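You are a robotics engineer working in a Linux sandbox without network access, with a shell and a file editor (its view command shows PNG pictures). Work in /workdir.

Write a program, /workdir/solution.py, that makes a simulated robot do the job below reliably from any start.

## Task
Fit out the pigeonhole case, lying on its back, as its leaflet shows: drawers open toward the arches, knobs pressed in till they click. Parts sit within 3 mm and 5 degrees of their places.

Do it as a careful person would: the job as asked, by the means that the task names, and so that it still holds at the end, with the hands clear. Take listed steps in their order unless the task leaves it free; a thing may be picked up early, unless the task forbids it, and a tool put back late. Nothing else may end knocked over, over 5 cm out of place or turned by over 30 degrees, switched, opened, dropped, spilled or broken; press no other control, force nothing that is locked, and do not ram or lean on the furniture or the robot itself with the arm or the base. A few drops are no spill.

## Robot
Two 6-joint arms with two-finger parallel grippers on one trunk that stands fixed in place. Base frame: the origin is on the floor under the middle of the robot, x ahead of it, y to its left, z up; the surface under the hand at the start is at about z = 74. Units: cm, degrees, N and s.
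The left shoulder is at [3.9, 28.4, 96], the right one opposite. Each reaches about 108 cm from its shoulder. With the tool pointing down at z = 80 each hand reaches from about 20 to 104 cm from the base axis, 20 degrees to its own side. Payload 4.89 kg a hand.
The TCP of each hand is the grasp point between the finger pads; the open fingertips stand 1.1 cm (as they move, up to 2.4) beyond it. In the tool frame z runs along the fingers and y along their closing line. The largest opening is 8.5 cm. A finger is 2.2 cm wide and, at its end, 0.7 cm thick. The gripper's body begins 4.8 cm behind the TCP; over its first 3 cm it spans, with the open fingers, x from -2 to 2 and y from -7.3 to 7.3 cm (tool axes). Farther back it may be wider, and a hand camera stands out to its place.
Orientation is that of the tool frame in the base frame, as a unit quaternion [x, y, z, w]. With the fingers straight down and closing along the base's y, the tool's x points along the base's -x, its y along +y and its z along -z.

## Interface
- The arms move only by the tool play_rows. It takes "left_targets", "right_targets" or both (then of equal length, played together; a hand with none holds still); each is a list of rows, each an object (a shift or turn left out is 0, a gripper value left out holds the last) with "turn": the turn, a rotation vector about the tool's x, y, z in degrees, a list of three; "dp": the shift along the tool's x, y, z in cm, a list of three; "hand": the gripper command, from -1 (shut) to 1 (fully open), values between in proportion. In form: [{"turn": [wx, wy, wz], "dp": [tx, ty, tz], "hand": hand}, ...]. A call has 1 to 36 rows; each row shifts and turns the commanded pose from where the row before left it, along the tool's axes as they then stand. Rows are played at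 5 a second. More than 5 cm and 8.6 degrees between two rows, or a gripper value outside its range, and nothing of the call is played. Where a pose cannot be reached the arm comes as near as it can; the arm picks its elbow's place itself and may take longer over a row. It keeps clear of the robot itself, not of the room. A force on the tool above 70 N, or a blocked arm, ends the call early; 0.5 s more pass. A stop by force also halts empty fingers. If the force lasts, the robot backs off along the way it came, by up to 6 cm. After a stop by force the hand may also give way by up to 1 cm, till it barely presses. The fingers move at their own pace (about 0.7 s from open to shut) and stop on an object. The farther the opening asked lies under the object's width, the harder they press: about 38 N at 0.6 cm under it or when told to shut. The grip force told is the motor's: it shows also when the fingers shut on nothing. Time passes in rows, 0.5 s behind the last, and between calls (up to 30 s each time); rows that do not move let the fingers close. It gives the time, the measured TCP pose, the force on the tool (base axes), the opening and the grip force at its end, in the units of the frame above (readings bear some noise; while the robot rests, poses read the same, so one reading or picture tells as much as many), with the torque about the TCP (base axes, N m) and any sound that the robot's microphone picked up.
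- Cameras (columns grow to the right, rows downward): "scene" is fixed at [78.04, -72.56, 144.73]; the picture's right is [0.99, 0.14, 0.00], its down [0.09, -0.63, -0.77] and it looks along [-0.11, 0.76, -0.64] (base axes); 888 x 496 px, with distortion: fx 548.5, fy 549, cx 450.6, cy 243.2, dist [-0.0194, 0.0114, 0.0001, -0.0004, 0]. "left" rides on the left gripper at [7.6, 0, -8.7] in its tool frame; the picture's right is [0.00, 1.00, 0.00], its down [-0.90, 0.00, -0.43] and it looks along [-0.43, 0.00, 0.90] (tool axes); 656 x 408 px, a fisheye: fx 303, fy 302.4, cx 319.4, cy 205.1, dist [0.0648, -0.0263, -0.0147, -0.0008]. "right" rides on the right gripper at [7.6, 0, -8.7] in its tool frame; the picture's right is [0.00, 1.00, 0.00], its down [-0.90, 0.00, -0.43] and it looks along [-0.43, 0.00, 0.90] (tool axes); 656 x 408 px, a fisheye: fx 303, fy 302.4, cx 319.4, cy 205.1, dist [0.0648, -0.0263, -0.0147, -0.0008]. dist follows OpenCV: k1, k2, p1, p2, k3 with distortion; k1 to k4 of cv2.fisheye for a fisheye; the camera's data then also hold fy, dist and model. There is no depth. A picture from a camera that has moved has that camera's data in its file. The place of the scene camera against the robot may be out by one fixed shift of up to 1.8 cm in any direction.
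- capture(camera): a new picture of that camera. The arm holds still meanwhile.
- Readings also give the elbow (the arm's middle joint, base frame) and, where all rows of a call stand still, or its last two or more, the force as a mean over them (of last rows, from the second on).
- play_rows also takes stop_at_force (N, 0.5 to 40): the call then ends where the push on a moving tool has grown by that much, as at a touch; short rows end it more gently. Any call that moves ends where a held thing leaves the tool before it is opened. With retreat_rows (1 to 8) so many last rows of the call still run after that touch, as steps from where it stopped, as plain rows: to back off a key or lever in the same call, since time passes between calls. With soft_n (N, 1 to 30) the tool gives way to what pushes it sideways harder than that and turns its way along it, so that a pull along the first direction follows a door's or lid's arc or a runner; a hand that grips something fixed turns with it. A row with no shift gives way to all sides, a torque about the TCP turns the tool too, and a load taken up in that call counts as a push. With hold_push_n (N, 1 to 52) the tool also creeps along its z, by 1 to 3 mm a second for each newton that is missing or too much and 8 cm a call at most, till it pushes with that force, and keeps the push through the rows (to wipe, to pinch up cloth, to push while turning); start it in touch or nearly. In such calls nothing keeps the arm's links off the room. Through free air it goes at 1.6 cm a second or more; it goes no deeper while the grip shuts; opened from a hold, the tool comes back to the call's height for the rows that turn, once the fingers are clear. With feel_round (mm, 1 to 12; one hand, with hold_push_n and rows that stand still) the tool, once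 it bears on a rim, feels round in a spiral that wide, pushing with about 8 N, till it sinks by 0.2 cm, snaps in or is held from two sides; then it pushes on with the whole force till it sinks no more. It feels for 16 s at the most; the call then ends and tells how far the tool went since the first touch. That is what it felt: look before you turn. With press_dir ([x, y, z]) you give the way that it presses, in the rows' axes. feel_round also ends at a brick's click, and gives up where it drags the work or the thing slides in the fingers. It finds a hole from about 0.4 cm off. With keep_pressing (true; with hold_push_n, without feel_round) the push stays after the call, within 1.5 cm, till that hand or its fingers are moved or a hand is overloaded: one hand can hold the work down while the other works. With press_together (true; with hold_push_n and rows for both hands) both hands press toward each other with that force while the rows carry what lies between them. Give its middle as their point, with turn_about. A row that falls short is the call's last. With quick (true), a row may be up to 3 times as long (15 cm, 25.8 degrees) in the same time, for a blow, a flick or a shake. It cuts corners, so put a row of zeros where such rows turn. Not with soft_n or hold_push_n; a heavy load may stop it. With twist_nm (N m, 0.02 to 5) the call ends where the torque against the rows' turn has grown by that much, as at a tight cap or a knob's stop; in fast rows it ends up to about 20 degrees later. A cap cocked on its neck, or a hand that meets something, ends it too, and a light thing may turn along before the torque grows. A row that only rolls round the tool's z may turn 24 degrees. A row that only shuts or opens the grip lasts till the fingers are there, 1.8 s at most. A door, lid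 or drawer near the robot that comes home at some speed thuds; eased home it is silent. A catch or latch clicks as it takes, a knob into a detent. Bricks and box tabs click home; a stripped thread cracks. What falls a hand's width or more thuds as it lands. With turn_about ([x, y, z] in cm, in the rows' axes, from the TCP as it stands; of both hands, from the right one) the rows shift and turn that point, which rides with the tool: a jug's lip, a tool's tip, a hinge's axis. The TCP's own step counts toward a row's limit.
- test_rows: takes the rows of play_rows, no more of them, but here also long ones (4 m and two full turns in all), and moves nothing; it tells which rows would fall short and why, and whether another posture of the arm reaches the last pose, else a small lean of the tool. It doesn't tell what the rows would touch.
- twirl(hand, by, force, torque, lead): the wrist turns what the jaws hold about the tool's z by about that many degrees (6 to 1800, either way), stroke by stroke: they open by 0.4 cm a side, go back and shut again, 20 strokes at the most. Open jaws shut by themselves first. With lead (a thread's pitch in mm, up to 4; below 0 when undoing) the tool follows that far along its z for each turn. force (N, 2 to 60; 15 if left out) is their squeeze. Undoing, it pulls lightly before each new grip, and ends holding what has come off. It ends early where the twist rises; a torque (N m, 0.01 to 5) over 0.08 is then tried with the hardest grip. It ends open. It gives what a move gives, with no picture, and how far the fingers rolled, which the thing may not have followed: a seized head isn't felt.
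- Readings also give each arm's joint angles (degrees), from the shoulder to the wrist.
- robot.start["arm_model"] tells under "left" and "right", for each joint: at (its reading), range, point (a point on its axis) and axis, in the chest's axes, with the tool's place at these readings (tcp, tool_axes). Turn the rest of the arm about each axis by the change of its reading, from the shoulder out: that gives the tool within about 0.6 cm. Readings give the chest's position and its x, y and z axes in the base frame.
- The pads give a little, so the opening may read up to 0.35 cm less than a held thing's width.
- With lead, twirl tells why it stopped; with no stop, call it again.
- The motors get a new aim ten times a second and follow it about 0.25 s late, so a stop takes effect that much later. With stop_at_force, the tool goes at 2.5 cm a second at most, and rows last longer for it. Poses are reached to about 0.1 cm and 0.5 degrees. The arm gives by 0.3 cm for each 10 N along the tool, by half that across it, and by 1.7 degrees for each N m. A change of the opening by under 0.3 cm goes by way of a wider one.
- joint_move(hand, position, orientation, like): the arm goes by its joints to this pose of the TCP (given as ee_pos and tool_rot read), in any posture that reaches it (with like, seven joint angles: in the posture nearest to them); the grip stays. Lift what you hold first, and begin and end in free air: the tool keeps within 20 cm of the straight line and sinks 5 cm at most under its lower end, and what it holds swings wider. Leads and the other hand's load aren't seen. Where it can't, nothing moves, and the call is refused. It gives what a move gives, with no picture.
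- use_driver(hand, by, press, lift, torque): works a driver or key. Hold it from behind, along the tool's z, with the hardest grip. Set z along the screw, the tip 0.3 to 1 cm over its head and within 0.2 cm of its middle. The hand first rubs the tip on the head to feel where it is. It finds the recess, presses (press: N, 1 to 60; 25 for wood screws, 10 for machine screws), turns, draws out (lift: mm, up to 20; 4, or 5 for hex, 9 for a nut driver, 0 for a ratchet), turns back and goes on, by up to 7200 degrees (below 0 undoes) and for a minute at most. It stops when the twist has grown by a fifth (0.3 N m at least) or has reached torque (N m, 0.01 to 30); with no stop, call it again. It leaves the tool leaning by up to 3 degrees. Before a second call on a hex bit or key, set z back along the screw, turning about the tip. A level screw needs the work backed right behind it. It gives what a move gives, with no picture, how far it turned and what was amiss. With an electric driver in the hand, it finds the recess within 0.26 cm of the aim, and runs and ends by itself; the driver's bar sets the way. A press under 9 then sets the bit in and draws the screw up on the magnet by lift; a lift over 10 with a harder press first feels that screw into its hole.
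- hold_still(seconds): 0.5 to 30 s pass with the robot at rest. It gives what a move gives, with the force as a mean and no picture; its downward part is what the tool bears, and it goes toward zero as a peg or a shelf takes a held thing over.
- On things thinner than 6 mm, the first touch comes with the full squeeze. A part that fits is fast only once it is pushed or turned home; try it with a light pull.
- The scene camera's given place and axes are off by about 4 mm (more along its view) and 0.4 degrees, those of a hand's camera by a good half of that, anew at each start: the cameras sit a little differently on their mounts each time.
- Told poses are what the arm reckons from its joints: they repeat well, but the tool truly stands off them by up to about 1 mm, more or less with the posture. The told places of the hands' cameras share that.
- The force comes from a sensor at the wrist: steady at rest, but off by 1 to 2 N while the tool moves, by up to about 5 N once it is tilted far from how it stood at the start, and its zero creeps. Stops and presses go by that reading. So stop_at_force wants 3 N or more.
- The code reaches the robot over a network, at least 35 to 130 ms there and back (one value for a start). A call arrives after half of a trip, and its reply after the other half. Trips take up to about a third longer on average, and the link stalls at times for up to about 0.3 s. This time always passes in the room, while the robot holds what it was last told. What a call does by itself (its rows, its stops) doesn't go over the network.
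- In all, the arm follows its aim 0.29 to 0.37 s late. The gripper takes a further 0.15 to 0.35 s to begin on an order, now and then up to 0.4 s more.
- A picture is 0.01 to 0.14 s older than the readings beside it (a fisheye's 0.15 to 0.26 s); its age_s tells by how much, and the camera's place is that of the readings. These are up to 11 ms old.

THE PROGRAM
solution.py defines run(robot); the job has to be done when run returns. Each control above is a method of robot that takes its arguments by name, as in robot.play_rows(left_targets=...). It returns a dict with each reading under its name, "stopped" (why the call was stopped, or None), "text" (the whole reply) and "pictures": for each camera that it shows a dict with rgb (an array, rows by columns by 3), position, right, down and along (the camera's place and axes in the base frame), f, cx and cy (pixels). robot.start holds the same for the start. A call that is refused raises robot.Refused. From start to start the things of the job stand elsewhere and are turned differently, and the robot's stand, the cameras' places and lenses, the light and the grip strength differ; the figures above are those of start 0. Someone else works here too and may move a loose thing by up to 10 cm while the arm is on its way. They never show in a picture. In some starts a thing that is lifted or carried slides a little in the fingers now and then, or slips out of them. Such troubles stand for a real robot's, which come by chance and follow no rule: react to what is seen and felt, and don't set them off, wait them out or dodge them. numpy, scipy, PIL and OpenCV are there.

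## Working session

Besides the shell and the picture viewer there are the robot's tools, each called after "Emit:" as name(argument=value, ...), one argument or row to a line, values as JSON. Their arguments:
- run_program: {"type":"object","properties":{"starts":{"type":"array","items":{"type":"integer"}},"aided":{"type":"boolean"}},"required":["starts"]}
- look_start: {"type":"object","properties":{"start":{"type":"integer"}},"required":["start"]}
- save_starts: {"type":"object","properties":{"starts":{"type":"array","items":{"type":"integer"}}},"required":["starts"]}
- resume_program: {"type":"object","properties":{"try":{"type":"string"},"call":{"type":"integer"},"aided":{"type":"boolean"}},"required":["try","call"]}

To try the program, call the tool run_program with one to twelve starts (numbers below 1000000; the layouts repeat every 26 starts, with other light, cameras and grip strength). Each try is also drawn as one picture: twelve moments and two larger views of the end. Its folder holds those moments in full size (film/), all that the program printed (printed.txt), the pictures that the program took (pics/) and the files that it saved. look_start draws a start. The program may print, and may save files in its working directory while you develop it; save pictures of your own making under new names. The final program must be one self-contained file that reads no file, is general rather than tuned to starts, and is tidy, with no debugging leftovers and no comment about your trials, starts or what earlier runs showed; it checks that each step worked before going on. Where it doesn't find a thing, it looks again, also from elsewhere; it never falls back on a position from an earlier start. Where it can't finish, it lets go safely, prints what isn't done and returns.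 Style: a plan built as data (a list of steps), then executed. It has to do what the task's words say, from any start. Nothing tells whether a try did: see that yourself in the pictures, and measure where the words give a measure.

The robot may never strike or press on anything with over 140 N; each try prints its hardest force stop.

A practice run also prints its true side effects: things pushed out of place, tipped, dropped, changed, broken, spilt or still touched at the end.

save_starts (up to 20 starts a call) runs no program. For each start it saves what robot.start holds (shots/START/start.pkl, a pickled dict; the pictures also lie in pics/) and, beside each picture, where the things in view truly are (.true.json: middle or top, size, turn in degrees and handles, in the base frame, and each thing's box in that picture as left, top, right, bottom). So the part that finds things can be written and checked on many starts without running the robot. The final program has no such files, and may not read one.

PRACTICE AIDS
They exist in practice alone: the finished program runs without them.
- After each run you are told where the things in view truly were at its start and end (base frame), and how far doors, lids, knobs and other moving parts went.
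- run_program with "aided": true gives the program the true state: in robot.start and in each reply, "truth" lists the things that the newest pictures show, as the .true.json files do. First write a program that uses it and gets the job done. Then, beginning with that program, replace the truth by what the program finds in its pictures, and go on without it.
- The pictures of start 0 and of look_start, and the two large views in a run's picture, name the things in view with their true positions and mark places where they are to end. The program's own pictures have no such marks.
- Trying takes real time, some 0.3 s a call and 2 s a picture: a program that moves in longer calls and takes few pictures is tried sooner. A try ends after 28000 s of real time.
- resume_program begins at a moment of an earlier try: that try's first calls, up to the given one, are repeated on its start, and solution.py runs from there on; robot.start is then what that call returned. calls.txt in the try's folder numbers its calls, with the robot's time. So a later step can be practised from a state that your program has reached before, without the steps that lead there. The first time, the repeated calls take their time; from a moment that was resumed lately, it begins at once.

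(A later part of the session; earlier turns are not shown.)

```bash
cd /workdir; cat src/70_finder.py src/75_planner.py
```

```text
# ------------------------------------------------------------------- finding the parts

class Finder:
    """Finds the loose parts on the bench, and finds them again when they have moved."""

    def __init__(self, bench):
        self.bench = bench

    def loose(self, kind):
        return [thing for thing in self.bench.things if thing.kind is kind and not thing.fitted]

    def missing(self, *kinds):
        return [kind for kind in kinds
                if sum(thing.kind is kind for thing in self.bench.things) < kind.count]

    def take_stock(self, *kinds):
        """Surveys the table afresh while parts of these kinds are unaccounted for."""
        bench = self.bench
        for again in (False, True, True, True):
            if again and self.missing(*kinds):
                bench.views = []
                bench.survey()
            for kind in self.missing(*kinds):
                self.search(kind, bench.views, Grid(bench.table, (-4, bench.length),
                                                    (-4, TABLE_DEPTH), 0.2))

    def seek(self, kind, spot):
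        """Looks for a part round the spot where it was last, then all over the table."""
        bench = self.bench
        bench.views = []
        for yaw in heading(bench.table) + np.array([30, 150, 90, -90]):
            toward = moved(turn(z=yaw), (-3, 0, 0))
            for arm in bench.nearest(spot):
                if arm in bench.calibrated and bench.look_at(
                        arm, spot + toward, TABLE + 28, yaw + np.array([0, 30, -30, 60, -60])):
                    break
        self.search(kind, bench.views, Grid(shift(*spot[:2], TABLE), (-35, 35), (-35, 35), 0.2))
        self.take_stock(kind)

    def search(self, kind, views, grid):
        """Adds to the bench's things those of this kind that the views show."""
        bench, others, found = self.bench, self.bench.boxes(), []
        looks = [(shift(z=kind.top), kind.top - 0.6 * (kind is KNOB), kind.shape, kind.period)]
        if kind.lying:
            looks.append((kind.resting(kind.lying[0]), 0.7, kind.lying[1], 360))
        for rest, height, outline, period in looks:
            image = grid.slice(views, TABLE + height, kind.colour, 4, others)
            inside, outside = outline.pattern(0.25)
            yaws = np.arange(0, period, 50 / (5 + abs(inside).max() * 1.5))
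            for score, pose in grid.match([(image, inside, 1), (image, outside, -1)], yaws, 1.4):
                if score >= kind.score and gaps(pose @ rest @ kind.boxes, others).min() > -0.4:
                    best = self.best_views(views, pose @ rest, others)
                    for yaw in (0, 180):
                        fitted, support = self.measure(best, kind, pose @ turn(z=yaw) @ rest, others, 4)
                        found.append((score + support, support, fitted))
                        note("cand", kind.name, height, score, support, fitted[:3, 3])
        for _, support, pose in sorted(found, key=lambda entry: -entry[0]):
            if (support > 0.38 and self.missing(kind)
                    and gaps(pose @ kind.boxes, bench.boxes()).min() > -0.4):
                bench.things.append(Thing(kind, pose))
                if kind is DRAWER:
                    self.face(bench.things[-1], views)
        if kind.rack and len(self.loose(kind)) == kind.count:
            pose = self.loose(kind)[0].pose.copy()
            pose[:2, 3] = np.mean([thing.pose[:2, 3] for thing in self.loose(kind)], 0)
            bench.things.append(Thing(Kind("rack", None, stack(block(*kind.rack, 1.9, top=-7))), pose))

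    @staticmethod
    def measure(views, kind, pose, blockers, reach):
        """Fits a part's pose; one that stands is on the table, unless it is plainly higher."""
        if slope(pose[:3, 2]) > 0.1:
            middle = inverse(pose) @ shift(*(pose @ kind.boxes[0])[:3, 3])
            return fit(views, kind.shape, pose, (0.3, 0.3, 0.1, 0.7, 0.7, 4), blockers,
                       (reach, 4, 3, 2), pivot=middle)
        spread = np.array([0.3, 0.3, 0.1 * (not kind.rack), 0, 0, 3 * (kind is not KNOB)])
        pose, support = fit(views, kind.shape, pose, spread, blockers, (reach, 4, 3, 2))
        above = pose[2, 3] - TABLE - kind.top
        if above > 0.18:
            return pose, support
        return fit(views, kind.shape, shift(z=-above) @ pose, spread * (1, 1, 0, 0, 0, 1),
                   blockers, (3, 2))

    @staticmethod
    def best_views(views, pose, blockers):
        point = pose[:3, 3]
        seeing = [view for view in views if view.shows(point[None], blockers)[0]]
        return sorted(seeing, key=lambda view: np.sum((view.eye - point) ** 2)
                      / (view.eye - point)[2])[:5]

    def face(self, drawer, views):
        """Turns a drawer's frame so that y points out of its open side.

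        Into the open side the light falls from above, so it is darkest under the front.
        """
        bench, vote = self.bench, 0.0
        across, depths = np.mgrid[-2.7:2.7:7j, 1.3:7.9:12j].reshape(2, -1)
        for yaw in (None, -90, 90, -60, 120, -120, 60):
            if yaw is not None:
                way = drawer.pose @ turn(z=yaw)
                views = bench.look_at(bench.nearest(way[:3, 3])[0], moved(way, (-8, 0, -4)),
                                      TABLE + 18, [heading(way)], (0, 15))
            for view, side in itertools.product(views, (1, -1)):
                points = moved(drawer.pose, np.c_[across, 0 * across + 1.9 * side, -depths])
                facing = side * unit(view.eye - points.mean(0)) @ drawer.pose[:3, 1]
                shown = view.shows(points, bench.boxes(drawer))
                if facing > 0.28 and shown.mean() > 0.6:
                    light = sample(view.tones, view.project(points)[None])[0, shown, 2]
                    vote += side * facing * (np.polyfit(depths[shown], light, 1)[0] - 0.015)
            if abs(vote) > 0.04:
                break
        drawer.pose = drawer.pose @ turn(z=180 * (vote < 0))


# --------------------------------------------------------- choosing how to hold a part

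LEANS = sorted((*range(-50, 51, 10), -35, 35), key=abs)


@dataclass
class Move:
    """A way to take a part to a goal: its place in the case or, with no place, the table."""
    cost: float
    arm: Arm
    part: Thing
    grip: Grip
    hold: np.ndarray
    goal: np.ndarray
    place: np.ndarray
    proud: float            # it is let go this far over its goal


def shortfall(room, wanted):
    return np.inf if room < 0.12 else 6 * max(0.0, 1 - room / wanted) ** 2


class Planner:
    """Weighs arms, grips and leans by how much room and reach they leave."""

    def __init__(self, bench):
        self.bench = bench
        self.shunned = []       # moves that have gone wrong

    def awkwardness(self, arm, pose, grip, load, others, tips_need):
        """How awkward it is for the hand to stand at this pose, and to rise from it."""
        if not arm.reaches(pose):
            return np.inf
        top = arm.lifted(pose, grip.opening, load)
        slant = np.hypot(*(top - pose)[:2, 3])
        if slant > 3:
            return np.inf
        hand = pose @ stack(hand_boxes(round(grip.width, 1))[:2], hand_boxes(round(grip.opening, 1)))
        around, links = stack(others, self.bench.room), arm.link_boxes(pose)
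        parked, = [other.parked for other in self.bench.arms if other is not arm]
        return (slope(-pose[:3, 2]) / 20 + slant + max(0, 30 - arm.joints(top)[2]) / 15
                + shortfall(gaps(hand[:6], others).min(), tips_need)
                + shortfall(gaps(hand[6:], around).min(), 1.0)
                + shortfall(gaps(links, around).min() - 0.8, 3.0)
                + shortfall(gaps(stack(links, arm.boxes(top, grip.opening)), parked, 9).min() - 5, 4))

    @functools.lru_cache(maxsize=None)
    def taking(self, part, arm, grip, flip, lean, without):
        """What it costs to take a part in this way, if the things `without` were gone."""
        kind, others = part.kind, self.bench.boxes(part, *without)
        hold, held = grip.hold(flip, lean), part.pose @ grip.swing
        cost = self.awkwardness(arm, held @ hold, grip, inverse(hold) @ kind.boxes, others, 0.7)
        if cost == np.inf or (grip.slew and gaps(held @ kind.boxes, others).min() < 0.5):
            return np.inf
        eye = (held @ hold @ arm.mount)[:3, 3]
        return (cost + 3 * hidden(eye, moved(part.pose, kind.shape.points[::5]), others).mean()
                + 2 * sum(move.arm is arm and np.allclose(move.hold, hold) for move in self.shunned))

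    def choose(self, part, place=None, spot=None, without=(), least=30.0):
        """The least awkward move of a part to a place or a spot; None if all cost too much."""
        bench, kind, best = self.bench, part.kind, None
        others, tilt = bench.boxes(part, *without), slope(part.pose[:3, 2])
        goals = [spot] if place is None else [bench.case.pose @ place @ turn(z=yaw) for yaw
                                              in range(0, 360, max(kind.period, 45))]
        grips = [grip for grip in kind.grips if slope((part.pose @ grip.pivot)[:3, 2]) < 60]

        def releases(grip):
            """How far over its goal the part may be let go, and at what cost."""
            if place is not None and kind.flush:
                return [(grip.depth, 0)]
            return [(0, 0), (3.0, 2)][:1 + (place is not None and kind.entry > 8)]

        for lean, grip, arm, flip in itertools.product(LEANS, grips, bench.arms, (0, 180)):
            cost = grip.cost + (0 if place is None else grip.risk) + 0.3 * (arm is not bench.active)
            if cost + abs(lean) / 10 >= least + tilt / 10:
                continue
            cost += self.taking(part, arm, grip, flip, lean, tuple(without))
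            if cost >= least:
                continue
            hold = grip.hold(flip, lean)
            for goal, (proud, extra) in itertools.product(goals, releases(grip)):
                total = cost + extra + self.awkwardness(arm, shift(z=proud + 0.25 * bool(proud)) @ goal @ hold,
                                                        grip, inverse(hold) @ kind.boxes, others, 0.2)
                if total < least:
                    least, best = total, Move(total, arm, part, grip, hold, goal, place, proud)
        return best

    def free_spots(self, part):
        """Poses in which a part has room on the table, those between the arms first."""
        bench, kind = self.bench, part.kind
        others = stack(bench.boxes(part), bench.case.pose @ block(42, 26, 9))
        face = min((grip.face for grip in kind.grips),
                   key=lambda face: slope((part.pose @ as_pose(face))[:3, 2]))
        spots = [bench.table @ shift(x, y) @ turn(z=yaw) @ kind.resting(face)
                 for x in np.arange(8, bench.length - 8, 4) for y in range(7, 50, 4)
                 for yaw in range(0, 360, 45)]
        for spot in sorted(spots, key=lambda spot: np.linalg.norm(spot[:2, 3] - (55, 0))):
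            outline = moved(inverse(bench.table) @ spot @ kind.boxes[0], CORNERS)[:, :2]
            if (np.all((outline > 3.5) & (outline < (bench.length - 4, TABLE_DEPTH - 8)))
                    and gaps(spot @ kind.boxes, others).min() > 2.5):
                yield spot

    def relay(self, part, place, least=40.0):
        """A move to a spot on the table from where the part gets to its place more easily."""
        best = None
        for spot in itertools.islice(self.free_spots(part), 0, 150, 5):
            second = self.choose(Thing(part.kind, spot), place, without=[part], least=min(least, 9))
            first = second and self.choose(part, spot=spot, least=least - second.cost)
            if first:
                least, best = first.cost + second.cost - 0.5, first
        return best

    def plan(self, parts, places):
        """Shares out the places among the parts, and returns the move to begin with."""
        self.taking.cache_clear()
        costs = [[getattr(self.choose(part, place, without=parts, least=15), "cost", 30)
                  for place in places] for part in parts]
        pairs = [(parts[i], places[j]) for i, j in zip(*linear_sum_assignment(costs))]
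        moves = [move for part, place in pairs if (move := self.choose(part, place))]
        if not moves:
            moves = [move for part, place in pairs if (move := self.relay(part, place))]
        move = min(moves, key=lambda move: move.cost, default=None)
        if move is None:
            raise Trouble(f"no {parts[0].kind.name} can be taken to its place")
        if move.place is not None and move.cost > 5 and move.part.kind.height < 2:
            return self.relay(move.part, move.place, move.cost + 1) or move
        return move
```

```bash
cd /workdir; cat src/80_fitter.py
```

```text
# -------------------------------------------------------------------- fitting the parts

# Ways to try a part that does not go in: along x, along y, and with its ends swung apart.
SHAKES = [(0, 0, 1), (0, 0, -1), (0, 1, 0), (0, -1, 0), (1, 0, 0), (-1, 0, 0), (0, 0, 0)]
NUDGES = [(0, 0, 0), (0, 0, 0), *SHAKES, (0, 1, 1), (0, -1, -1), (0, 1, -1), (0, -1, 1)]
HOVER = 1.3     # a part is aimed from this far over where it meets the case


def nudge(kind, way, size):
    x, y, swing = np.array(way) * size
    return shift(x, y) @ turn(z=np.degrees(swing / max(kind.length / 2, 4.5)))


class Fitter:
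    """Works through the plan, one part at a time."""

    def __init__(self, bench):
        self.bench, self.finder, self.planner = bench, Finder(bench), Planner(bench)

    # ---- taking a part up and setting it down

    def pick(self, move):
        """Looks at the part on the way down to it, grips it and lifts it."""
        bench, arm, part, grip = self.bench, move.arm, move.part, move.grip
        kind, others, views = part.kind, bench.boxes(part), []
        if kind is CORNICE and move.place is not None:
            for x in (-13, 13):
                views += bench.look_at(arm, moved(part.pose, (x, 0, 0)), TABLE + 18,
                                       heading(part.pose) + np.array([90, -90, 45, -45, 0, 180]))
        bench.travel(arm, arm.lifted(part.pose @ grip.swing @ move.hold, grip.opening))
        arm.grip(grip.opening)
        for descend in (True, False):
            views.append(arm.look())
            pose, support = self.finder.measure(views, kind, part.pose, others, 6)
            near = fit(views[-1:], kind.shape, pose, (0.1, 0.1, 0.1, 0, 0, 0), others, (3,))[0]
            seen = agreement(views[-1], kind.shape, near, others)
            note("pick", support, seen, as_step(inverse(part.pose) @ pose))
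            if support < 0.33 or seen < 0.25:
                raise Trouble(f"the {kind.name} is not where it was")
            part.pose = pose
            grasp = pose @ grip.swing @ move.hold
            if descend:
                over, near = arm.lifted(grasp, grip.opening), shift(z=grip.depth + 1.0) @ grasp
                arm.play(line(arm.pose, over) + line(over, near, 0.5) + line(near, grasp, 0.2),
                         stop_at_force=5)
                if distance(arm.pose, grasp) > 0.4:
                    raise Trouble(f"the fingers met something beside the {kind.name}")
        arm.settle(grasp)
        arm.grip(0)
        off = as_step(inverse(grasp) @ arm.pose) * (1, 0, 1, 0, 1, 0)
        self.check_held(move)
        arm.load = Thing(kind, inverse(move.hold @ as_pose(off)))
        bench.things.remove(part)
        spread = (0.07, 0.03, 0, 1 * (kind is KNOB), 0, 0)
        view = arm.look()
        pose, support = fit([view], kind.shape, view.hand @ arm.load.pose, spread, others, pivot=grip.pivot)
        note("shut", arm.opening, off, support, as_step(inverse(view.hand @ arm.load.pose) @ pose))
        arm.load.pose = inverse(view.hand) @ pose
        clear = shift(z=2.5) @ arm.pose
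        arm.play(line(arm.pose, clear, 0.5)
                 + line(clear, arm.lifted(clear, grip.opening, arm.load.boxes), 1.5))
        self.check_held(move)

    @staticmethod
    def holds(move):
        return abs(move.arm.opening + 0.05 - move.grip.width) < move.grip.slack

    def check_held(self, move):
        if not self.holds(move):
            raise Trouble(f"the {move.part.kind.name} is not in the fingers")

    def in_hand(self, move, view, pitches=(0,)):
        """Measures how the part sits in the fingers: it may have slid down or swung round."""
        kind, pivot, others = move.part.kind, move.grip.pivot, self.bench.boxes()
        last, spread = view.hand @ move.arm.load.pose, (0.02, 0.03, 0.06, 1 * (kind is KNOB), 1, 0)
        tried = []
        for slide, pitch in itertools.product(np.arange(0, min(move.grip.depth, 1.1), 0.25), pitches):
            guess = shift(z=-slide) @ last @ pivot @ turn(y=pitch) @ inverse(pivot)
            pose = fit([view], kind.shape, guess, spread, others, (4, 3, 2), pivot=pivot)[0]
            doubt = 0.15 * bool(slide) + 0.015 * abs(pitch)
            tried.append((agreement(view, kind.shape, pose, others) - doubt, pose))
        score, pose = max(tried, key=lambda entry: entry[0])
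        note("held", score, tried[0][0], as_step(inverse(last @ pivot) @ pose @ pivot))
        move.arm.load.pose = inverse(view.hand) @ pose

    def let_go(self, move, fitted):
        """Opens the fingers and raises them just over the part, which it returns."""
        arm = move.arm
        part = Thing(arm.load.kind, arm.pose @ arm.load.pose, fitted)
        self.bench.things.append(part)
        arm.load = None
        arm.grip(move.grip.opening)
        arm.move(shift(z=move.grip.depth + 1.5) @ arm.pose, 1.0)
        return part

    def set_down(self, move, spot):
        """Puts the part on the table, or back into its rack."""
        arm, kind = move.arm, move.part.kind
        entry = 1.5 if kind.rack else 0.2
        over = shift(z=entry + HOVER) @ spot @ inverse(arm.load.pose)
        self.bench.travel(arm, arm.lifted(over, move.grip.opening, arm.load.boxes))
        self.check_held(move)
        arm.move(over, 0.5, stop_at_force=5)
        self.feel_in(arm, spot, entry, -0.3)
        self.check_held(move)
        self.let_go(move, False).pose = spot

    # ---- putting it in

    def sight(self, view, place):
        """Measures the case anew, and the parts round a place; returns where the part belongs."""
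        bench, case, kind = self.bench, self.bench.case, view.arm.load.kind
        blockers = stack(view.hand @ view.arm.load.boxes,
                         *[thing.boxes for thing in bench.things if thing.kind is KNOB])
        pose, support = fit([view], CASE.shape, case.pose, (0.15, 0.15, 0, 0, 0, 0.4), blockers)
        note("case", support, as_step(inverse(case.pose) @ pose))
        if support < 0.35:
            raise Trouble("the case is not where it was")
        bench.place_case(pose)
        home = case.pose @ place
        if kind is KNOB:
            front = case.pose @ shift(*place[:2, 3])
            pose, support = fit([view], DRAWER_FRONT, front, (0.1, 0.1, 0, 0, 0, 0.5), blockers, (4, 3, 2))
            note("front", support, as_step(inverse(front) @ pose))
            return shift(*(pose - front)[:3, 3]) @ home
        if kind not in (SLAT, DRAWER, VALANCE):
            return home
        plays = np.zeros((2, 2))        # how the dividers on either side sit in their grooves
        for thing in bench.things:
            aside = moved(inverse(home), thing.pose[:3, 3])[0]
            if thing.kind is DIVIDER and abs(aside) < 5:
                thing.pose, support = fit([view], DIVIDER_EDGE, thing.pose, (0.05, 0.1, 0, 0, 0, 0.2),
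                                          blockers, (4, 3, 2))
                x, y, _ = moved(inverse(case.pose), thing.pose[:3, 3])
                plays[int(aside > 0)] = np.clip((x - 8.2 * round(x / 8.2), y + 0.2), -0.12, 0.12)
                note("  divider", support, x, y)
        plays[:, 1] *= 1 if kind is SLAT else 0.5
        return home @ shift(*plays.mean(0)) @ turn(z=np.degrees((plays[1, 1] - plays[0, 1]) / 7.8))

    @staticmethod
    def feel_in(arm, home, entry, end):
        """Lowers the part from `entry` to `end` over its home, giving way where it is pushed.

        Where it stops short it is shaken a little.  Returns how high it has come to rest.
        """
        kind = arm.load.kind
        foot, aim = (pose @ shift(z=-kind.height) for pose in (arm.load.pose, home))
        start = shift(z=entry + 0.3) @ aim @ inverse(foot)
        arm.move(shift(z=max(0, arm.pose[2, 3] - start[2, 3])) @ start, 0.5)
        if arm.move(start, 0.1, stop_at_force=3.5):
            return (arm.pose @ foot - aim)[2, 3]
        arm.settle(start, foot)
        arm.wait()
        free, touched, heights, shakes = arm.wrench, False, [], 0
        for _ in range(70):
            now = arm.pose @ foot
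            height = now[2, 3] - aim[2, 3]
            force, twist, pivoting = arm.contact(free, now[:3, 3])
            guided = height < entry - 1
            firm, press = (6, force[2]) if guided else (3, max(force[2], pivoting / 5.5))
            note("   feel", as_step(inverse(aim) @ now), force, twist, pivoting)
            heights = heights + [height] if press > 0.6 * firm else []
            stalled = len(heights) > 2 and heights[-3] - height < 0.04
            if height < end + 0.05 or (stalled and (shakes > 1 or height < max(end + 0.15, 0.15, entry - 3))):
                break
            if stalled:
                note("   shake")
                shakes, heights = shakes + 1, []
                arm.step(*[now @ nudge(kind, way, 0.1 + 0.06 * shakes) @ inverse(foot)
                           for way in SHAKES for _ in range(2)])
                continue
            touched = touched or press > 1.5 or height < entry - 0.3
            if touched:
                push = np.r_[force[:2], 0.6 * twist / max(kind.length / 2, 6)]
                give = 0.03 * (push - push.clip(-0.35, 0.35)).clip(-3, 3)
                goal = shift(*give[:2]) @ now @ nudge(kind, (0, 0, 1), give[2].clip(-0.04, 0.04))
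            else:
                goal = now @ as_pose(0.7 * as_step(inverse(now) @ shift(z=height) @ aim))
            if guided and height > max(end, 0) + 0.9 and press < 4:
                goal = shift(z=-min(2.5, height - max(end, 0) - 0.3)) @ goal
                if arm.play(line(arm.pose, goal @ inverse(foot), 0.3) + [goal @ inverse(foot)] * 2,
                            stop_at_force=8):
                    return (arm.pose @ foot - aim)[2, 3]
            else:
                pace = 0.2 if height < entry - 0.35 and press < 1.2 else 0.03 * (firm + 0.5 - press)
                arm.step(shift(z=-np.clip(pace, -0.05, height - end)) @ goal @ inverse(foot))
        return height

    def insert(self, move):
        """Brings the part over its place, aims it by sight and feels it in."""
        bench, arm, kind = self.bench, move.arm, move.part.kind
        turned = turn(z=45 * round((heading(move.goal) - heading(bench.case.pose)) / 45))
        home, nudges = bench.case.pose @ move.place @ turned, iter(NUDGES)

        def tool(height):
            return shift(z=height) @ home @ inverse(arm.load.pose)

        bench.travel(arm, arm.lifted(tool(kind.entry + 2.5), move.grip.opening, arm.load.boxes))
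        for attempt in range(len(NUDGES) + 1):
            self.check_held(move)
            view = arm.look()
            self.in_hand(move, view, (0, -2.5, 2.5, -5, 5, -8, 8) if attempt > 1 else (0,))
            home = self.sight(view, move.place) @ turned
            if not attempt:
                arm.move(tool(kind.entry + HOVER), 0.5, stop_at_force=6)
                continue
            arm.clicked, way = False, next(nudges)
            height = self.feel_in(arm, home @ nudge(kind, way, 0.22), kind.entry, move.proud or -0.3)
            note("rest", way, height)
            if height < max(kind.entry - 3, (kind.entry + move.proud) / 2 - 0.05) or arm.clicked:
                self.check_held(move)
                return home
            if height > kind.entry + 0.2:       # it hangs lower than was thought
                arm.load.pose, height = arm.load.pose @ shift(z=kind.entry - height), kind.entry
                nudges = iter(NUDGES)
            arm.move(shift(z=kind.entry + HOVER - height) @ arm.pose, 0.4)
        raise Trouble(f"the {kind.name} does not go in")

    @staticmethod
    def click_in(arm):
        """Presses the knob harder and harder till it clicks."""
        for force in (8, 14, 22, 30):
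            if arm.clicked:
                return
            arm.play([arm.pose] * 6, hold_push_n=force, press_dir=(-arm.pose[2, :3]).tolist())
            note("press", force, arm.pose[2, 3], arm.wrench)
        if not arm.clicked:
            raise Trouble("the knob does not click")

    @staticmethod
    def push_home(arm, kind, home):
        """Pushes a part down with the shut fingers; returns how far it still stands proud."""
        arm.grip(0)
        corner = shift(1.1 * np.clip(-10 * arm.pose[2, 0], -1, 1), 0, fingertip(0))
        goal = shift(*moved(home, kind.thumb) - (arm.pose @ corner)[:3, 3]) @ arm.pose
        arm.move(shift(z=arm.pose[2, 3] - goal[2, 3]) @ goal)
        for size, force in ((0, 4), (0.15, 6), (0.3, 10), (0.45, 15)):
            if size:
                arm.step(*[shift(*home[:3, :2] @ way[:2] * size) @ arm.pose
                           for way in SHAKES[2:] for _ in range(2)])
            arm.move(shift(z=goal[2, 3] - 0.2 - arm.pose[2, 3]) @ arm.pose, 0.15, stop_at_force=force)
            height = arm.pose[2, 3] - goal[2, 3]
            note("push", height, arm.wrench)
            if height < 0.2:
                break
        arm.move(shift(z=3) @ arm.pose, 1.5)
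        return height

    def fit_in(self, move):
        """Fits the part that is in the fingers, and checks by touch and sight that it is home."""
        bench, arm, kind = self.bench, move.arm, move.part.kind
        home = self.insert(move)
        if kind is KNOB:
            self.click_in(arm)
        part = self.let_go(move, True)
        if slope(-arm.pose[:3, 2]) > 52:
            bench.travel(arm, shift(z=3) @ arm.pose @ turn(y=-40 * np.sign(arm.pose[2, 0])))
        height = 0.0 if kind is KNOB else self.push_home(arm, kind, home)
        view = arm.look()
        pose, support = fit([view], kind.shape, home, (0.1, 0.1, 0, 0, 0, 0.5), bench.boxes(part), (4, 3, 2))
        note("placed", height, support, as_step(inverse(home) @ pose))
        if height > 0.25:
            part.pose, part.fitted = shift(z=height) @ home, False
            raise Trouble(f"the {kind.name} stands proud")
        part.pose = home

    # ---- one step of the plan

    def withdraw(self, arm):
        arm.move(arm.lifted(arm.pose, arm.opening, arm.load.boxes if arm.load else stack()), 1.5)

    def recover(self, move):
        """After a mishap: empties the hand, and finds again what may have moved."""
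        bench, arm, part = self.bench, move.arm, move.part
        if arm.load and self.holds(move):
            self.withdraw(arm)
            self.set_down(move, part.pose @ move.grip.swing)
            self.withdraw(arm)
            bench.fit_case(bench.case.pose)
            return
        spot = (arm.pose @ arm.load.pose if arm.load else part.pose)[:3, 3]
        lost = arm.load or part in bench.things
        arm.load = None
        arm.grip(move.grip.opening)
        self.withdraw(arm)
        if lost:
            bench.things = [thing for thing in bench.things if thing is not part]
            self.finder.seek(part.kind, spot)

    def work(self, kind, places):
        """Fits a part of this kind in each of the places, and strikes those off."""
        bench, mishaps = self.bench, 0
        self.finder.take_stock(kind)
        while places:
            if not self.finder.loose(kind):
                raise Trouble(f"no {kind.name} was found")
            move = self.planner.plan(self.finder.loose(kind), places)
            note("move", kind.name, move.place is None or move.place[0, 3], move.arm.name, move.part.pose[:3, 3], move.grip, heading(move.hold), np.degrees(np.arcsin((move.part.pose @ move.hold)[2, 0])), move.cost)
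            bench.calibrate(move.arm)
            try:
                self.pick(move)
                if move.place is None:
                    self.set_down(move, move.goal)
                else:
                    self.fit_in(move)
                    places[:] = [place for place in places if place is not move.place]
                self.withdraw(move.arm)
            except Trouble as trouble:
                note("trouble", trouble)
                mishaps += 1
                self.planner.shunned.append(move)
                self.recover(move)
                if mishaps > 5:
                    raise


def run(robot):
    bench = Bench(robot)
    fitter = Fitter(bench)
    steps = [(kind, list(places)) for kind, places in PLAN]
    try:
        bench.explore()
        fitter.finder.take_stock(DIVIDER, SLAT, DRAWER, HOLDER, CORNICE, VALANCE)
        for kind, places in steps:
            fitter.work(kind, places)
    except Trouble as trouble:
        print(f"Stopped: {trouble}.  Not fitted:",
              ", ".join(f"{len(places)} x {kind.name}" for kind, places in steps if places))
    bench.travel(bench.active, bench.active.rest)
```

```bash
cd /workdir; cat dev/hook.py dev/mk.sh dev/exp2.py dev/nt.sh dev/w.sh dev/lib.py dev/sub.py; ls dev runs
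```

```text
# ---- dev hook
import pickle as _pickle, time as _time, traceback as _tb, sys as _sys, re as _re
np.set_printoptions(precision=2,suppress=True,linewidth=200)
_LIMIT=3600;_LOG=[];_S={'n':0,'t':0,'bench':None,'states':[]}
def _fmt(a):
    if isinstance(a,(float,np.floating)): return f'{a:.2f}'
    if isinstance(a,tuple): return ' '.join(map(_fmt,a))
    if isinstance(a,np.ndarray): return '['+' '.join(f'{x:.2f}' for x in a.ravel())+']'
    if isinstance(a,Grip): return f'G({a.width},{a.yaw},{a.aside},{a.slew})'
    return str(a)
_NF=open('notes.txt','w')
def note(*a): print(f"{_S['t']:.0f}s c{_S['n']} v{len(_LOG)-1}",_fmt(a),flush=True,file=_NF)
def _state(b):
    return dict(things=[(t.kind.name,t.pose.copy(),t.fitted,t.kind.boxes if t.kind.name=='rack' else None) for t in b.things],mounts={a.name:a.mount for a in b.arms},table=b.table,length=b.length,
        room=b.room,unknown=b.unknown,active=b.active and b.active.name,calibrated=[a.name for a in b.calibrated],call=_S['n'],view=len(_LOG))
_vi=View.__init__
def _init(self,picture,arm):
    _vi(self,picture,arm)
    f=_sys._getframe(1);names=[]
    while f and len(names)<5: names.append(f.f_code.co_name);f=f.f_back
    b=_S['bench']
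    _LOG.append(dict(tag='/'.join(names[1:4]),arm=arm.name,hand=arm.pose,opening=arm.opening,mount=arm.mount,time=arm.reply['time'],rgb=cv2.imencode('.png',self.rgb)[1],
        load=arm.load and (arm.load.kind.name,arm.load.pose.copy()),state=b and _state(b),truth=_S.get('truth')))
    self.no=len(_LOG)-1
View.__init__=_init
_bi=Bench.__init__
def _binit(self,robot): _bi(self,robot);_S['bench']=self
Bench.__init__=_binit
class _Robot:
    def __init__(s,r): s.r=r;s.start=r.start;s.Refused=r.Refused
    def __getattr__(s,name):
        def call(**k):
            if _S['t']>_LIMIT: raise RuntimeError('dev time limit')
            out=getattr(s.r,name)(**k);_S['n']+=1;_S['t']=out.get('time',_S['t'])
            if name=='capture': _S['truth']=out.get('truth')
            extra=[l for l in out['text'].split('\n') if l.strip() and not _re.match(r'(time|left_|right_|chest|picture)',l.strip())]
            extra=[l.replace("the force on the tool changed by as much as was asked; the commanded pose now lies on the row's line, as far along as the tool got","F") for l in extra if 'joints allow' not in l]
            if name!='capture' and (extra or out.get('stopped')): note('  >',name,[x for x in k if 'targets' not in x],' | '.join(extra)[:330])
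            return out
        return call
_run=run
def run(robot):
    try: _run(_Robot(robot))
    except Exception as e: note('EXC',_tb.format_exc()[-900:]);print('EXC',repr(e))
    note('END')
    _pickle.dump(dict(log=_LOG,end=_state(_S['bench'])),open('log.pkl','wb'))
cd /workdir && cat src/*.py dev/hook.py > solution.py && python -m py_compile solution.py && (python -m pyflakes solution.py 2>/dev/null; true)

# ---- experiment: lying knobs / deliberate drops
def _exp(robot):
    bench=Bench(robot);F=Fitter(bench);bench.explore()
    F.finder.take_stock(DIVIDER,SLAT,DRAWER,HOLDER,CORNICE,VALANCE,KNOB)
    lying=[t for t in bench.things if t.kind is KNOB and slope(t.pose[:3,2])>30]
    rng=np.random.default_rng(int(1e4*bench.case.pose[0,3]))
    if lying:
        note('LYING',lying[0].pose[:3,3])
        for kind,places in PLAN[:3]: F.work(kind,list(places) if kind is not SLAT else list(places))
        loose=F.finder.loose
        F.finder.loose=lambda kind:[t for t in loose(kind) if slope(t.pose[:3,2])>30 or t.pose[0,3]>101.5]
        F.work(KNOB,list(PLAN[3][1])[-len(F.finder.loose(KNOB)):])
        for yaw in (0,60): bench.look_at(bench.active,moved(bench.case.pose,(10,-5,0)),TABLE+16,heading(bench.case.pose)+np.array([90,0,180,-90])+yaw,(30,15))
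        return
    for kind in (DIVIDER,SLAT,DRAWER,VALANCE,KNOB,DRAWER,SLAT,DIVIDER):
        try:
            parts=F.finder.loose(kind);places=dict(PLAN)[kind]
            move=F.planner.plan([parts[rng.integers(len(parts))]],[places[rng.integers(len(places))]])
            bench.calibrate(move.arm);arm=move.arm;F.pick(move)
            way=bench.route(arm,arm.lifted(shift(z=kind.entry+2.5)@move.goal@move.hold,move.grip.opening,arm.load.boxes))
            k=min(len(way),int(rng.choice([0,1,2,3,5,8])))
            poses=way[:k+2] if k else [arm.pose]*2
            steps=[as_step(inverse(a)@b) for a,b in zip([arm.pose,*poses],poses)]
            rows=[{"dp":s[:3].tolist(),"turn":s[3:].tolist()} for s in steps]
            rows[min(max(k-1,0),len(rows)-1)]['hand']=float(np.clip(2*move.grip.opening/8.5-1,-1,1))
            arm.read(robot.play_rows(**{arm.name+'_targets':rows}))
            spot=(arm.pose@arm.load.pose@kind.boxes[0])[:3,3];arm.load=None;spot[2]=TABLE+3
            note('DROP',kind.name,k,spot,move.part.pose[:3,3])
            for yaw in heading(bench.table)+np.array([30,150,90,-90]):
                bench.look_at(arm,spot+moved(turn(z=yaw),(-3,0,0)),TABLE+28,yaw+np.array([0,30,-30,60,-60]))
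            for yaw in heading(bench.table)+np.array([-150,-30,30,90,150]):
                bench.look_at(arm,spot+moved(turn(z=yaw),(-4,0,0)),TABLE+19,yaw+np.array([0,20,-20]),(20,5))
            note('SEEN',[(t['centre'],t['tilt'],t['yaw']) for t in _S['truth'] if kind.name in t['name']])
        except Trouble as e:
            note('trouble',e);arm.load=None;arm.grip(8);F.withdraw(arm)
_run=_exp
# usage: nt.sh run [grep args]
f=/workdir/runs/$1/notes.txt; shift
sed -e 's/-0\.00/0/g' -e 's/0\.00/0/g' -e 's/\([ [-]\)0\./\1./g' -e 's/  */ /g' $f | grep "${@:-.}" | cut -d' ' -f3- | cut -c1-190
# usage: w.sh run from to [grep -v pattern]
awk -v a=$2 -v b=$3 '{v=substr($3,2)+0; if(v>=a&&v<=b)print}' /workdir/runs/$1/notes.txt | sed -e 's/-0\.00/0/g' -e 's/0\.00/0/g' -e 's/\([ [-]\)0\./\1./g' -e 's/  */ /g' | grep -v -E "${4:-feel|divider \.|case |stop_at_force}" | cut -c1-170
"""dev: load the src files into one namespace"""
import glob,pickle,sys,os,time
import numpy as np
np.set_printoptions(precision=2,suppress=True,linewidth=170)
for _f in sorted(glob.glob('/workdir/src/*.py')):
    exec(compile(open(_f).read(),_f,'exec'))
class FakeRobot:
    def __init__(s,start): s.start=start
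def load(f): return pickle.load(open(f,'rb'))
def start_of(n): return load(f'/workdir/shots/{n}/start.pkl')
import json
def truth(n):
    out={}
    for c in('scene','left','right'):
        for t in json.load(open(f'/workdir/shots/{n%26}/pics/000_{c}.true.json'))['things']: out[(t['name'],tuple(t['centre']))]=t
    return list(out.values())
_PIC=start_of(0)['pictures']['left']
def views_of(log,arms=None):
    if arms is None:
        r=FakeRobot(start_of(0));arms={k:Arm(r,k) for k in('left','right')}
        for d in log: arms[d['arm']].mount=d['mount'].copy()
    V=[]
    for d in log:
        a=arms[d['arm']];a.pose=d['hand'];a.opening=d['opening']
        v=View(dict(_PIC,rgb=cv2.imdecode(d['rgb'],1)),a);v.tag=d['tag'];V.append(v)
    return V,arms
def show(ims,cols=2,s=1.0,out='/workdir/pics/a.png',names=None):
    o=[]
    for k,i in enumerate(ims):
        if i.dtype!=np.uint8: i=np.uint8(np.clip(i,0,1)*255)
        i=np.dstack([i]*3) if i.ndim==2 else i[...,::-1]
        i=np.ascontiguousarray(cv2.resize(i,None,fx=s,fy=s,interpolation=cv2.INTER_CUBIC if s>1 else cv2.INTER_AREA))
        cv2.putText(i,str(names[k] if names else k),(4,14),0,.5,(0,255,255));o.append(i)
    H=max(i.shape[0] for i in o);W=max(i.shape[1] for i in o)
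    o=[cv2.copyMakeBorder(i,0,H-i.shape[0]+2,0,W-i.shape[1]+2,0) for i in o]
    while len(o)%cols: o.append(o[0]*0)
    cv2.imwrite(out,np.vstack([np.hstack(o[k:k+cols]) for k in range(0,len(o),cols)]))
def mosaic(V,g,z):
    num=0;den=1e-9
    for v in V:
        P=g.points(z);uv=v.project(P);w=sample(v.usable,uv)*(unit(v.eye-P)[...,2])**24
        num=num+w[...,None]*sample(v.rgb,uv);den=den+w[...,None]
    return np.uint8(num/den)
def survey_of(n):
    f=sorted(glob.glob(f'/workdir/runs/*_start{n}/survey.pkl'))[-1];return load(f)
def bench_of(n):
    D=survey_of(n);V,arms=views_of(D['log'])
    for k,a in arms.items(): a.mount=D['mounts'][k]
    b=Bench(FakeRobot(start_of(n)));b.arms=[arms['left'],arms['right']];b.views=V
    b.table=D['table'];b.length=D['length']
    b.things=[Thing({"case":CASE,"leaflet":LEAFLET}[k],p,k=="case") for k,p in D['things']];b.case=b.things[0]
    b.room=stack(b.room,b.table@box((-10,150),(-10,TABLE_DEPTH),(-9,0)),b.table@box((-10,150),(TABLE_DEPTH-2,90),(0,99)))
    return b
def crop(v,p,r=50,s=3):
    u=v.project(np.array(p,float));M=np.array([[s,0,s*(r-u[0])],[0,s,s*(r-u[1])]])
    return cv2.warpAffine(v.rgb,M,(2*r*s,2*r*s),flags=cv2.INTER_CUBIC)
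def tpose(t): return shift(*t['centre'][:2],t['foot_top_z'][1])@turn(z=t['yaw'])
KN={k.name:k for k in(CASE,LEAFLET,HOLDER,DIVIDER,SLAT,DRAWER,KNOB,VALANCE,CORNICE)}
def run_of(name):
    D=load(glob.glob(f'/workdir/runs/{name}/log.pkl')[0]);V,arms=views_of(D['log'])
    for k,a in arms.items(): a.mount=D['end']['mounts'][k]
    for v,d in zip(V,D['log']):
        v.load=d['load'] and Thing(KN[d['load'][0]],d['load'][1])
        v.things=[Thing(KN.get(n) or Kind(n,None,bx),p,f) for n,p,f,bx in d['state']['things']] if d['state'] else []
    return V,arms,D
def zoom(v,p,w=110,h=80,s=4,over=()):
    u=v.project(np.array(p,float)) if len(p)==3 else np.array(p,float);M=np.array([[s,0,s*(w-u[0])],[0,s,s*(h-u[1])]])
    im=cv2.warpAffine(v.rgb,M,(int(2*w*s),int(2*h*s)),flags=cv2.INTER_CUBIC)
    for shape,pose in over:
        for q in v.project(moved(pose,shape.edges(moved(inverse(pose),v.eye))[0])):
            cv2.circle(im,tuple(np.int32(np.rint(M@[*q,1]))),1,(255,0,0),-1)
    return im
def sub(f,*pairs):
    f='/workdir/src/'+f;s=open(f).read()
    for a,b in pairs:
        assert s.count(a)==1,(f,a,s.count(a))
        s=s.replace(a,b)
    open(f,'w').write(s)
def between(f,a,b,new):
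    f='/workdir/src/'+f;s=open(f).read();i=s.index(a);j=s.index(b,i) if b else len(s)
    open(f,'w').write(s[:i]+new+s[j:])
dev:
base.py
cal0.npy
cal0l.npy
cal0r.npy
collect.py
e1.py
e2.py
exp1.py
exp2.py
found0.pkl
found1.pkl
found10.pkl
found11.pkl
found12.pkl
found13.pkl
found14.pkl
found15.pkl
found16.pkl
found17.pkl
found18.pkl
found19.pkl
found2.pkl
found20.pkl
found21.pkl
found22.pkl
found23.pkl
found24.pkl
found3.pkl
found4.pkl
found5.pkl
found6.pkl
found7.pkl
found8.pkl
found9.pkl
held.pkl
hook.py
lib.py
m1.py
m2.py
mk.sh
mont.py
nt.sh
old_fitter.py
ortho.py
rum.py
src_018
src_019
sub.py
t1.py
t10.py
t11.py
t12.py
t13.py
t14.py
t15.py
t16.py
t17.py
t18.py
t19.py
t2.py
t20.py
t21.py
t22.py
t23.py
t24.py
t25.py
t26.py
t27.py
t28.py
t29.py
t3.py
t30.py
t31.py
t32.py
t33.py
t34.py
t35.py
t36.py
t37.py
t38.py
t39.py
t4.py
t40.py
t41.py
t42.py
t43.py
t44.py
t45.py
t46.py
t47.py
t48.py
t49.py
t5.py
t50.py
t51.py
t52.py
t6.py
t7.py
t8.py
t9.py
w.sh

runs:
003_start4
004_start0
005_start0
006_start0
007_start0
008_start0
009_start0
010_start0
010_start7
011_start0
011_start6
012_start1
012_start10
012_start11
012_start12
012_start13
012_start2
012_start3
012_start4
012_start5
012_start7
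012_start8
012_start9
013_start14
013_start15
013_start16
013_start17
013_start18
013_start19
013_start20
013_start21
013_start22
013_start23
013_start24
013_start8
014_start0
014_start3
014_start6
015_start0
016_start0
017_start0
017_start3
017_start5
017_start6
018_start0
018_start1
018_start15
018_start3
018_start6
018_start9
019_start11
019_start12
019_start15
019_start17
019_start19
019_start2
019_start21
019_start22
019_start25
019_start4
019_start7
019_start8
020_start0
020_start10
020_start12
020_start13
020_start16
020_start18
020_start19
020_start20
020_start22
020_start23
020_start4
020_start5
```

```bash
cd /workdir; for n in 0 5 10 16 20; do echo == $n; grep -E "DROP|trouble|EXC|thud" runs/020_start$n/notes.txt | cut -c1-150; done; cat dev/t38.py dev/t39.py
```

```text
== 0
214s c97 v29 DROP divider 3 [50.75 32.07 77.00] [41.93 36.97 82.90]
308s c144 v41 DROP slat 0 [79.70 -9.45 77.00] [79.65 -9.38 82.90]
398s c190 v53   > play_rows [] heard: thud, thud, thud
398s c190 v53 DROP drawer 0 [40.20 9.58 77.00] [40.14 9.51 82.50]
486s c236 v65   > play_rows [] heard: thud
486s c236 v65 DROP valance 5 [71.62 2.17 77.00] [62.13 -15.68 74.90]
571s c278 v77 DROP knob 8 [86.94 -3.66 77.00] [92.52 -9.33 76.70]
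627s c308 v86   > play_rows [] heard: thud, thud
627s c308 v86 DROP drawer 1 [41.44 18.79 77.00] [33.95 18.20 82.50]
718s c349 v98   > play_rows [] heard: thud
718s c349 v98 DROP slat 8 [62.31 14.81 77.00] [82.80 -6.31 82.90]
821s c396 v110 DROP divider 0 [45.34 33.61 77.00] [45.33 33.52 82.90]
== 5
215s c100 v30   > play_rows [] heard: thud
215s c100 v30 DROP divider 2 [49.69 26.05 77.00] [42.00 29.94 82.90]
308s c147 v42 DROP slat 5 [70.28 -5.23 77.00] [79.69 -16.47 82.90]
395s c193 v54   > play_rows [] heard: thud
395s c193 v54 DROP drawer 0 [38.14 8.55 77.00] [38.14 8.67 82.50]
488s c240 v66   > play_rows [] heard: thud
488s c240 v66 DROP valance 0 [77.79 13.88 77.00] [77.06 13.38 74.90]
567s c280 v78   > play_rows [] heard: thud
567s c280 v78 DROP knob 5 [65.05 -4.61 77.00] [70.88 -22.30 76.70]
661s c326 v90   > play_rows [] heard: thud
661s c326 v90 DROP drawer 2 [47.33 -2.44 77.00] [44.86 -2.33 82.50]
757s c372 v102   > play_rows [] heard: thud
757s c372 v102 DROP slat 5 [80.78 -11.57 77.00] [82.78 -13.26 82.90]
841s c406 v112 trouble the fingers met something beside the divider
== 10
186s c96 v29   > play_rows [] heard: thud | stopped in row 13 (right hand): the held thing left the tool; the commanded pose is now the measured one
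186s c96 v29 trouble the divider is not in the fingers
212s c111 v32 DROP slat 3 [55.92 -44.48 77.00] [57.89 -58.00 82.90]
292s c152 v44   > play_rows [] heard: thud
292s c152 v44 DROP drawer 1 [33.68 -14.92 77.00] [27.72 -11.21 82.50]
372s c197 v56   > play_rows [] heard: thud
372s c197 v56 DROP valance 3 [41.82 -52.78 77.00] [36.02 -53.48 74.90]
460s c243 v68   > play_rows [] heard: thud
460s c243 v68 DROP knob 2 [52.71 -58.09 77.00] [55.31 -67.84 76.70]
563s c289 v80 DROP drawer 8 [40.81 -21.03 77.00] [37.01 -14.85 82.50]
647s c329 v92 DROP slat 3 [54.49 -52.76 77.00] [53.50 -57.95 82.90]
748s c375 v104 DROP divider 8 [49.97 -23.63 77.00] [50.87 -3.28 82.90]
== 16
214s c101 v30 DROP divider 5 [57.72 30.93 77.00] [52.36 33.72 82.90]
298s c147 v42   > play_rows [] heard: thud
298s c147 v42 DROP slat 2 [88.95 2.13 77.00] [89.42 0.38 82.90]
356s c183 v51 DROP drawer 8 [65.35 31.08 77.00] [42.34 15.05 82.50]
451s c230 v63   > play_rows [] heard: thud
451s c230 v63 DROP valance 0 [69.37 -1.25 77.00] [68.86 -1.65 74.90]
526s c274 v75   > play_rows [] heard: thud
526s c274 v75 DROP knob 8 [71.20 -4.31 77.00] [67.37 -12.13 76.70]
612s c319 v87   > play_rows [] heard: thud
612s c319 v87 DROP drawer 2 [41.82 20.50 77.00] [33.31 22.27 82.50]
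695s c363 v99 DROP slat 1 [92.24 4.30 77.00] [92.54 3.49 82.90]
758s c398 v108 DROP divider 5 [49.17 39.45 77.00] [45.60 40.55 82.90]
== 20
212s c100 v29 DROP divider 8 [59.77 30.47 77.00] [52.28 33.84 82.90]
295s c146 v41 DROP slat 5 [85.62 11.14 77.00] [83.20 -5.82 82.90]
362s c187 v52   > play_rows [] heard: thud
362s c187 v52 DROP drawer 3 [42.58 28.99 77.00] [31.25 29.61 82.50]
445s c231 v64   > play_rows [] heard: thud
445s c231 v64 DROP valance 3 [62.82 5.76 77.00] [59.91 5.56 74.90]
519s c274 v76   > play_rows [] heard: thud
519s c274 v76 DROP knob 8 [58.14 9.66 77.00] [52.89 3.29 76.70]
594s c318 v88 DROP drawer 2 [47.94 19.79 77.00] [43.00 20.38 82.50]
670s c362 v100   > play_rows [] heard: thud, thud
670s c362 v100 DROP slat 0 [86.25 -2.65 77.00] [86.31 -2.68 82.90]
729s c392 v109 DROP divider 5 [56.59 34.95 77.00] [48.88 37.22 82.90]
exec(open('/workdir/dev/lib.py').read())
D=load(f'/workdir/runs/{sys.argv[1]}/log.pkl');last={}
for i in range(int(sys.argv[3]),int(sys.argv[4])+1):
    d=D['log'][i];s=str([(t['centre'],t['tilt'],t['yaw']) for t in d['truth'] if sys.argv[2] in t['name']])
    print(i,d['tag'][:14],int(d['time']),d['hand'][:3,3].round(1),s if s!=last else '');last=s
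exec(open('/workdir/dev/lib.py').read())
ims=[];names=[]
for a in sys.argv[3:]:
    r,ids=a.split(':');D=load(f'/workdir/runs/{r}/log.pkl')
    for i in map(int,ids.split(',')): ims.append(cv2.imdecode(D['log'][i]['rgb'],1));names.append(f'{r[4:]} {i}')
show(ims,int(sys.argv[1]),float(sys.argv[2]),names=names)
```

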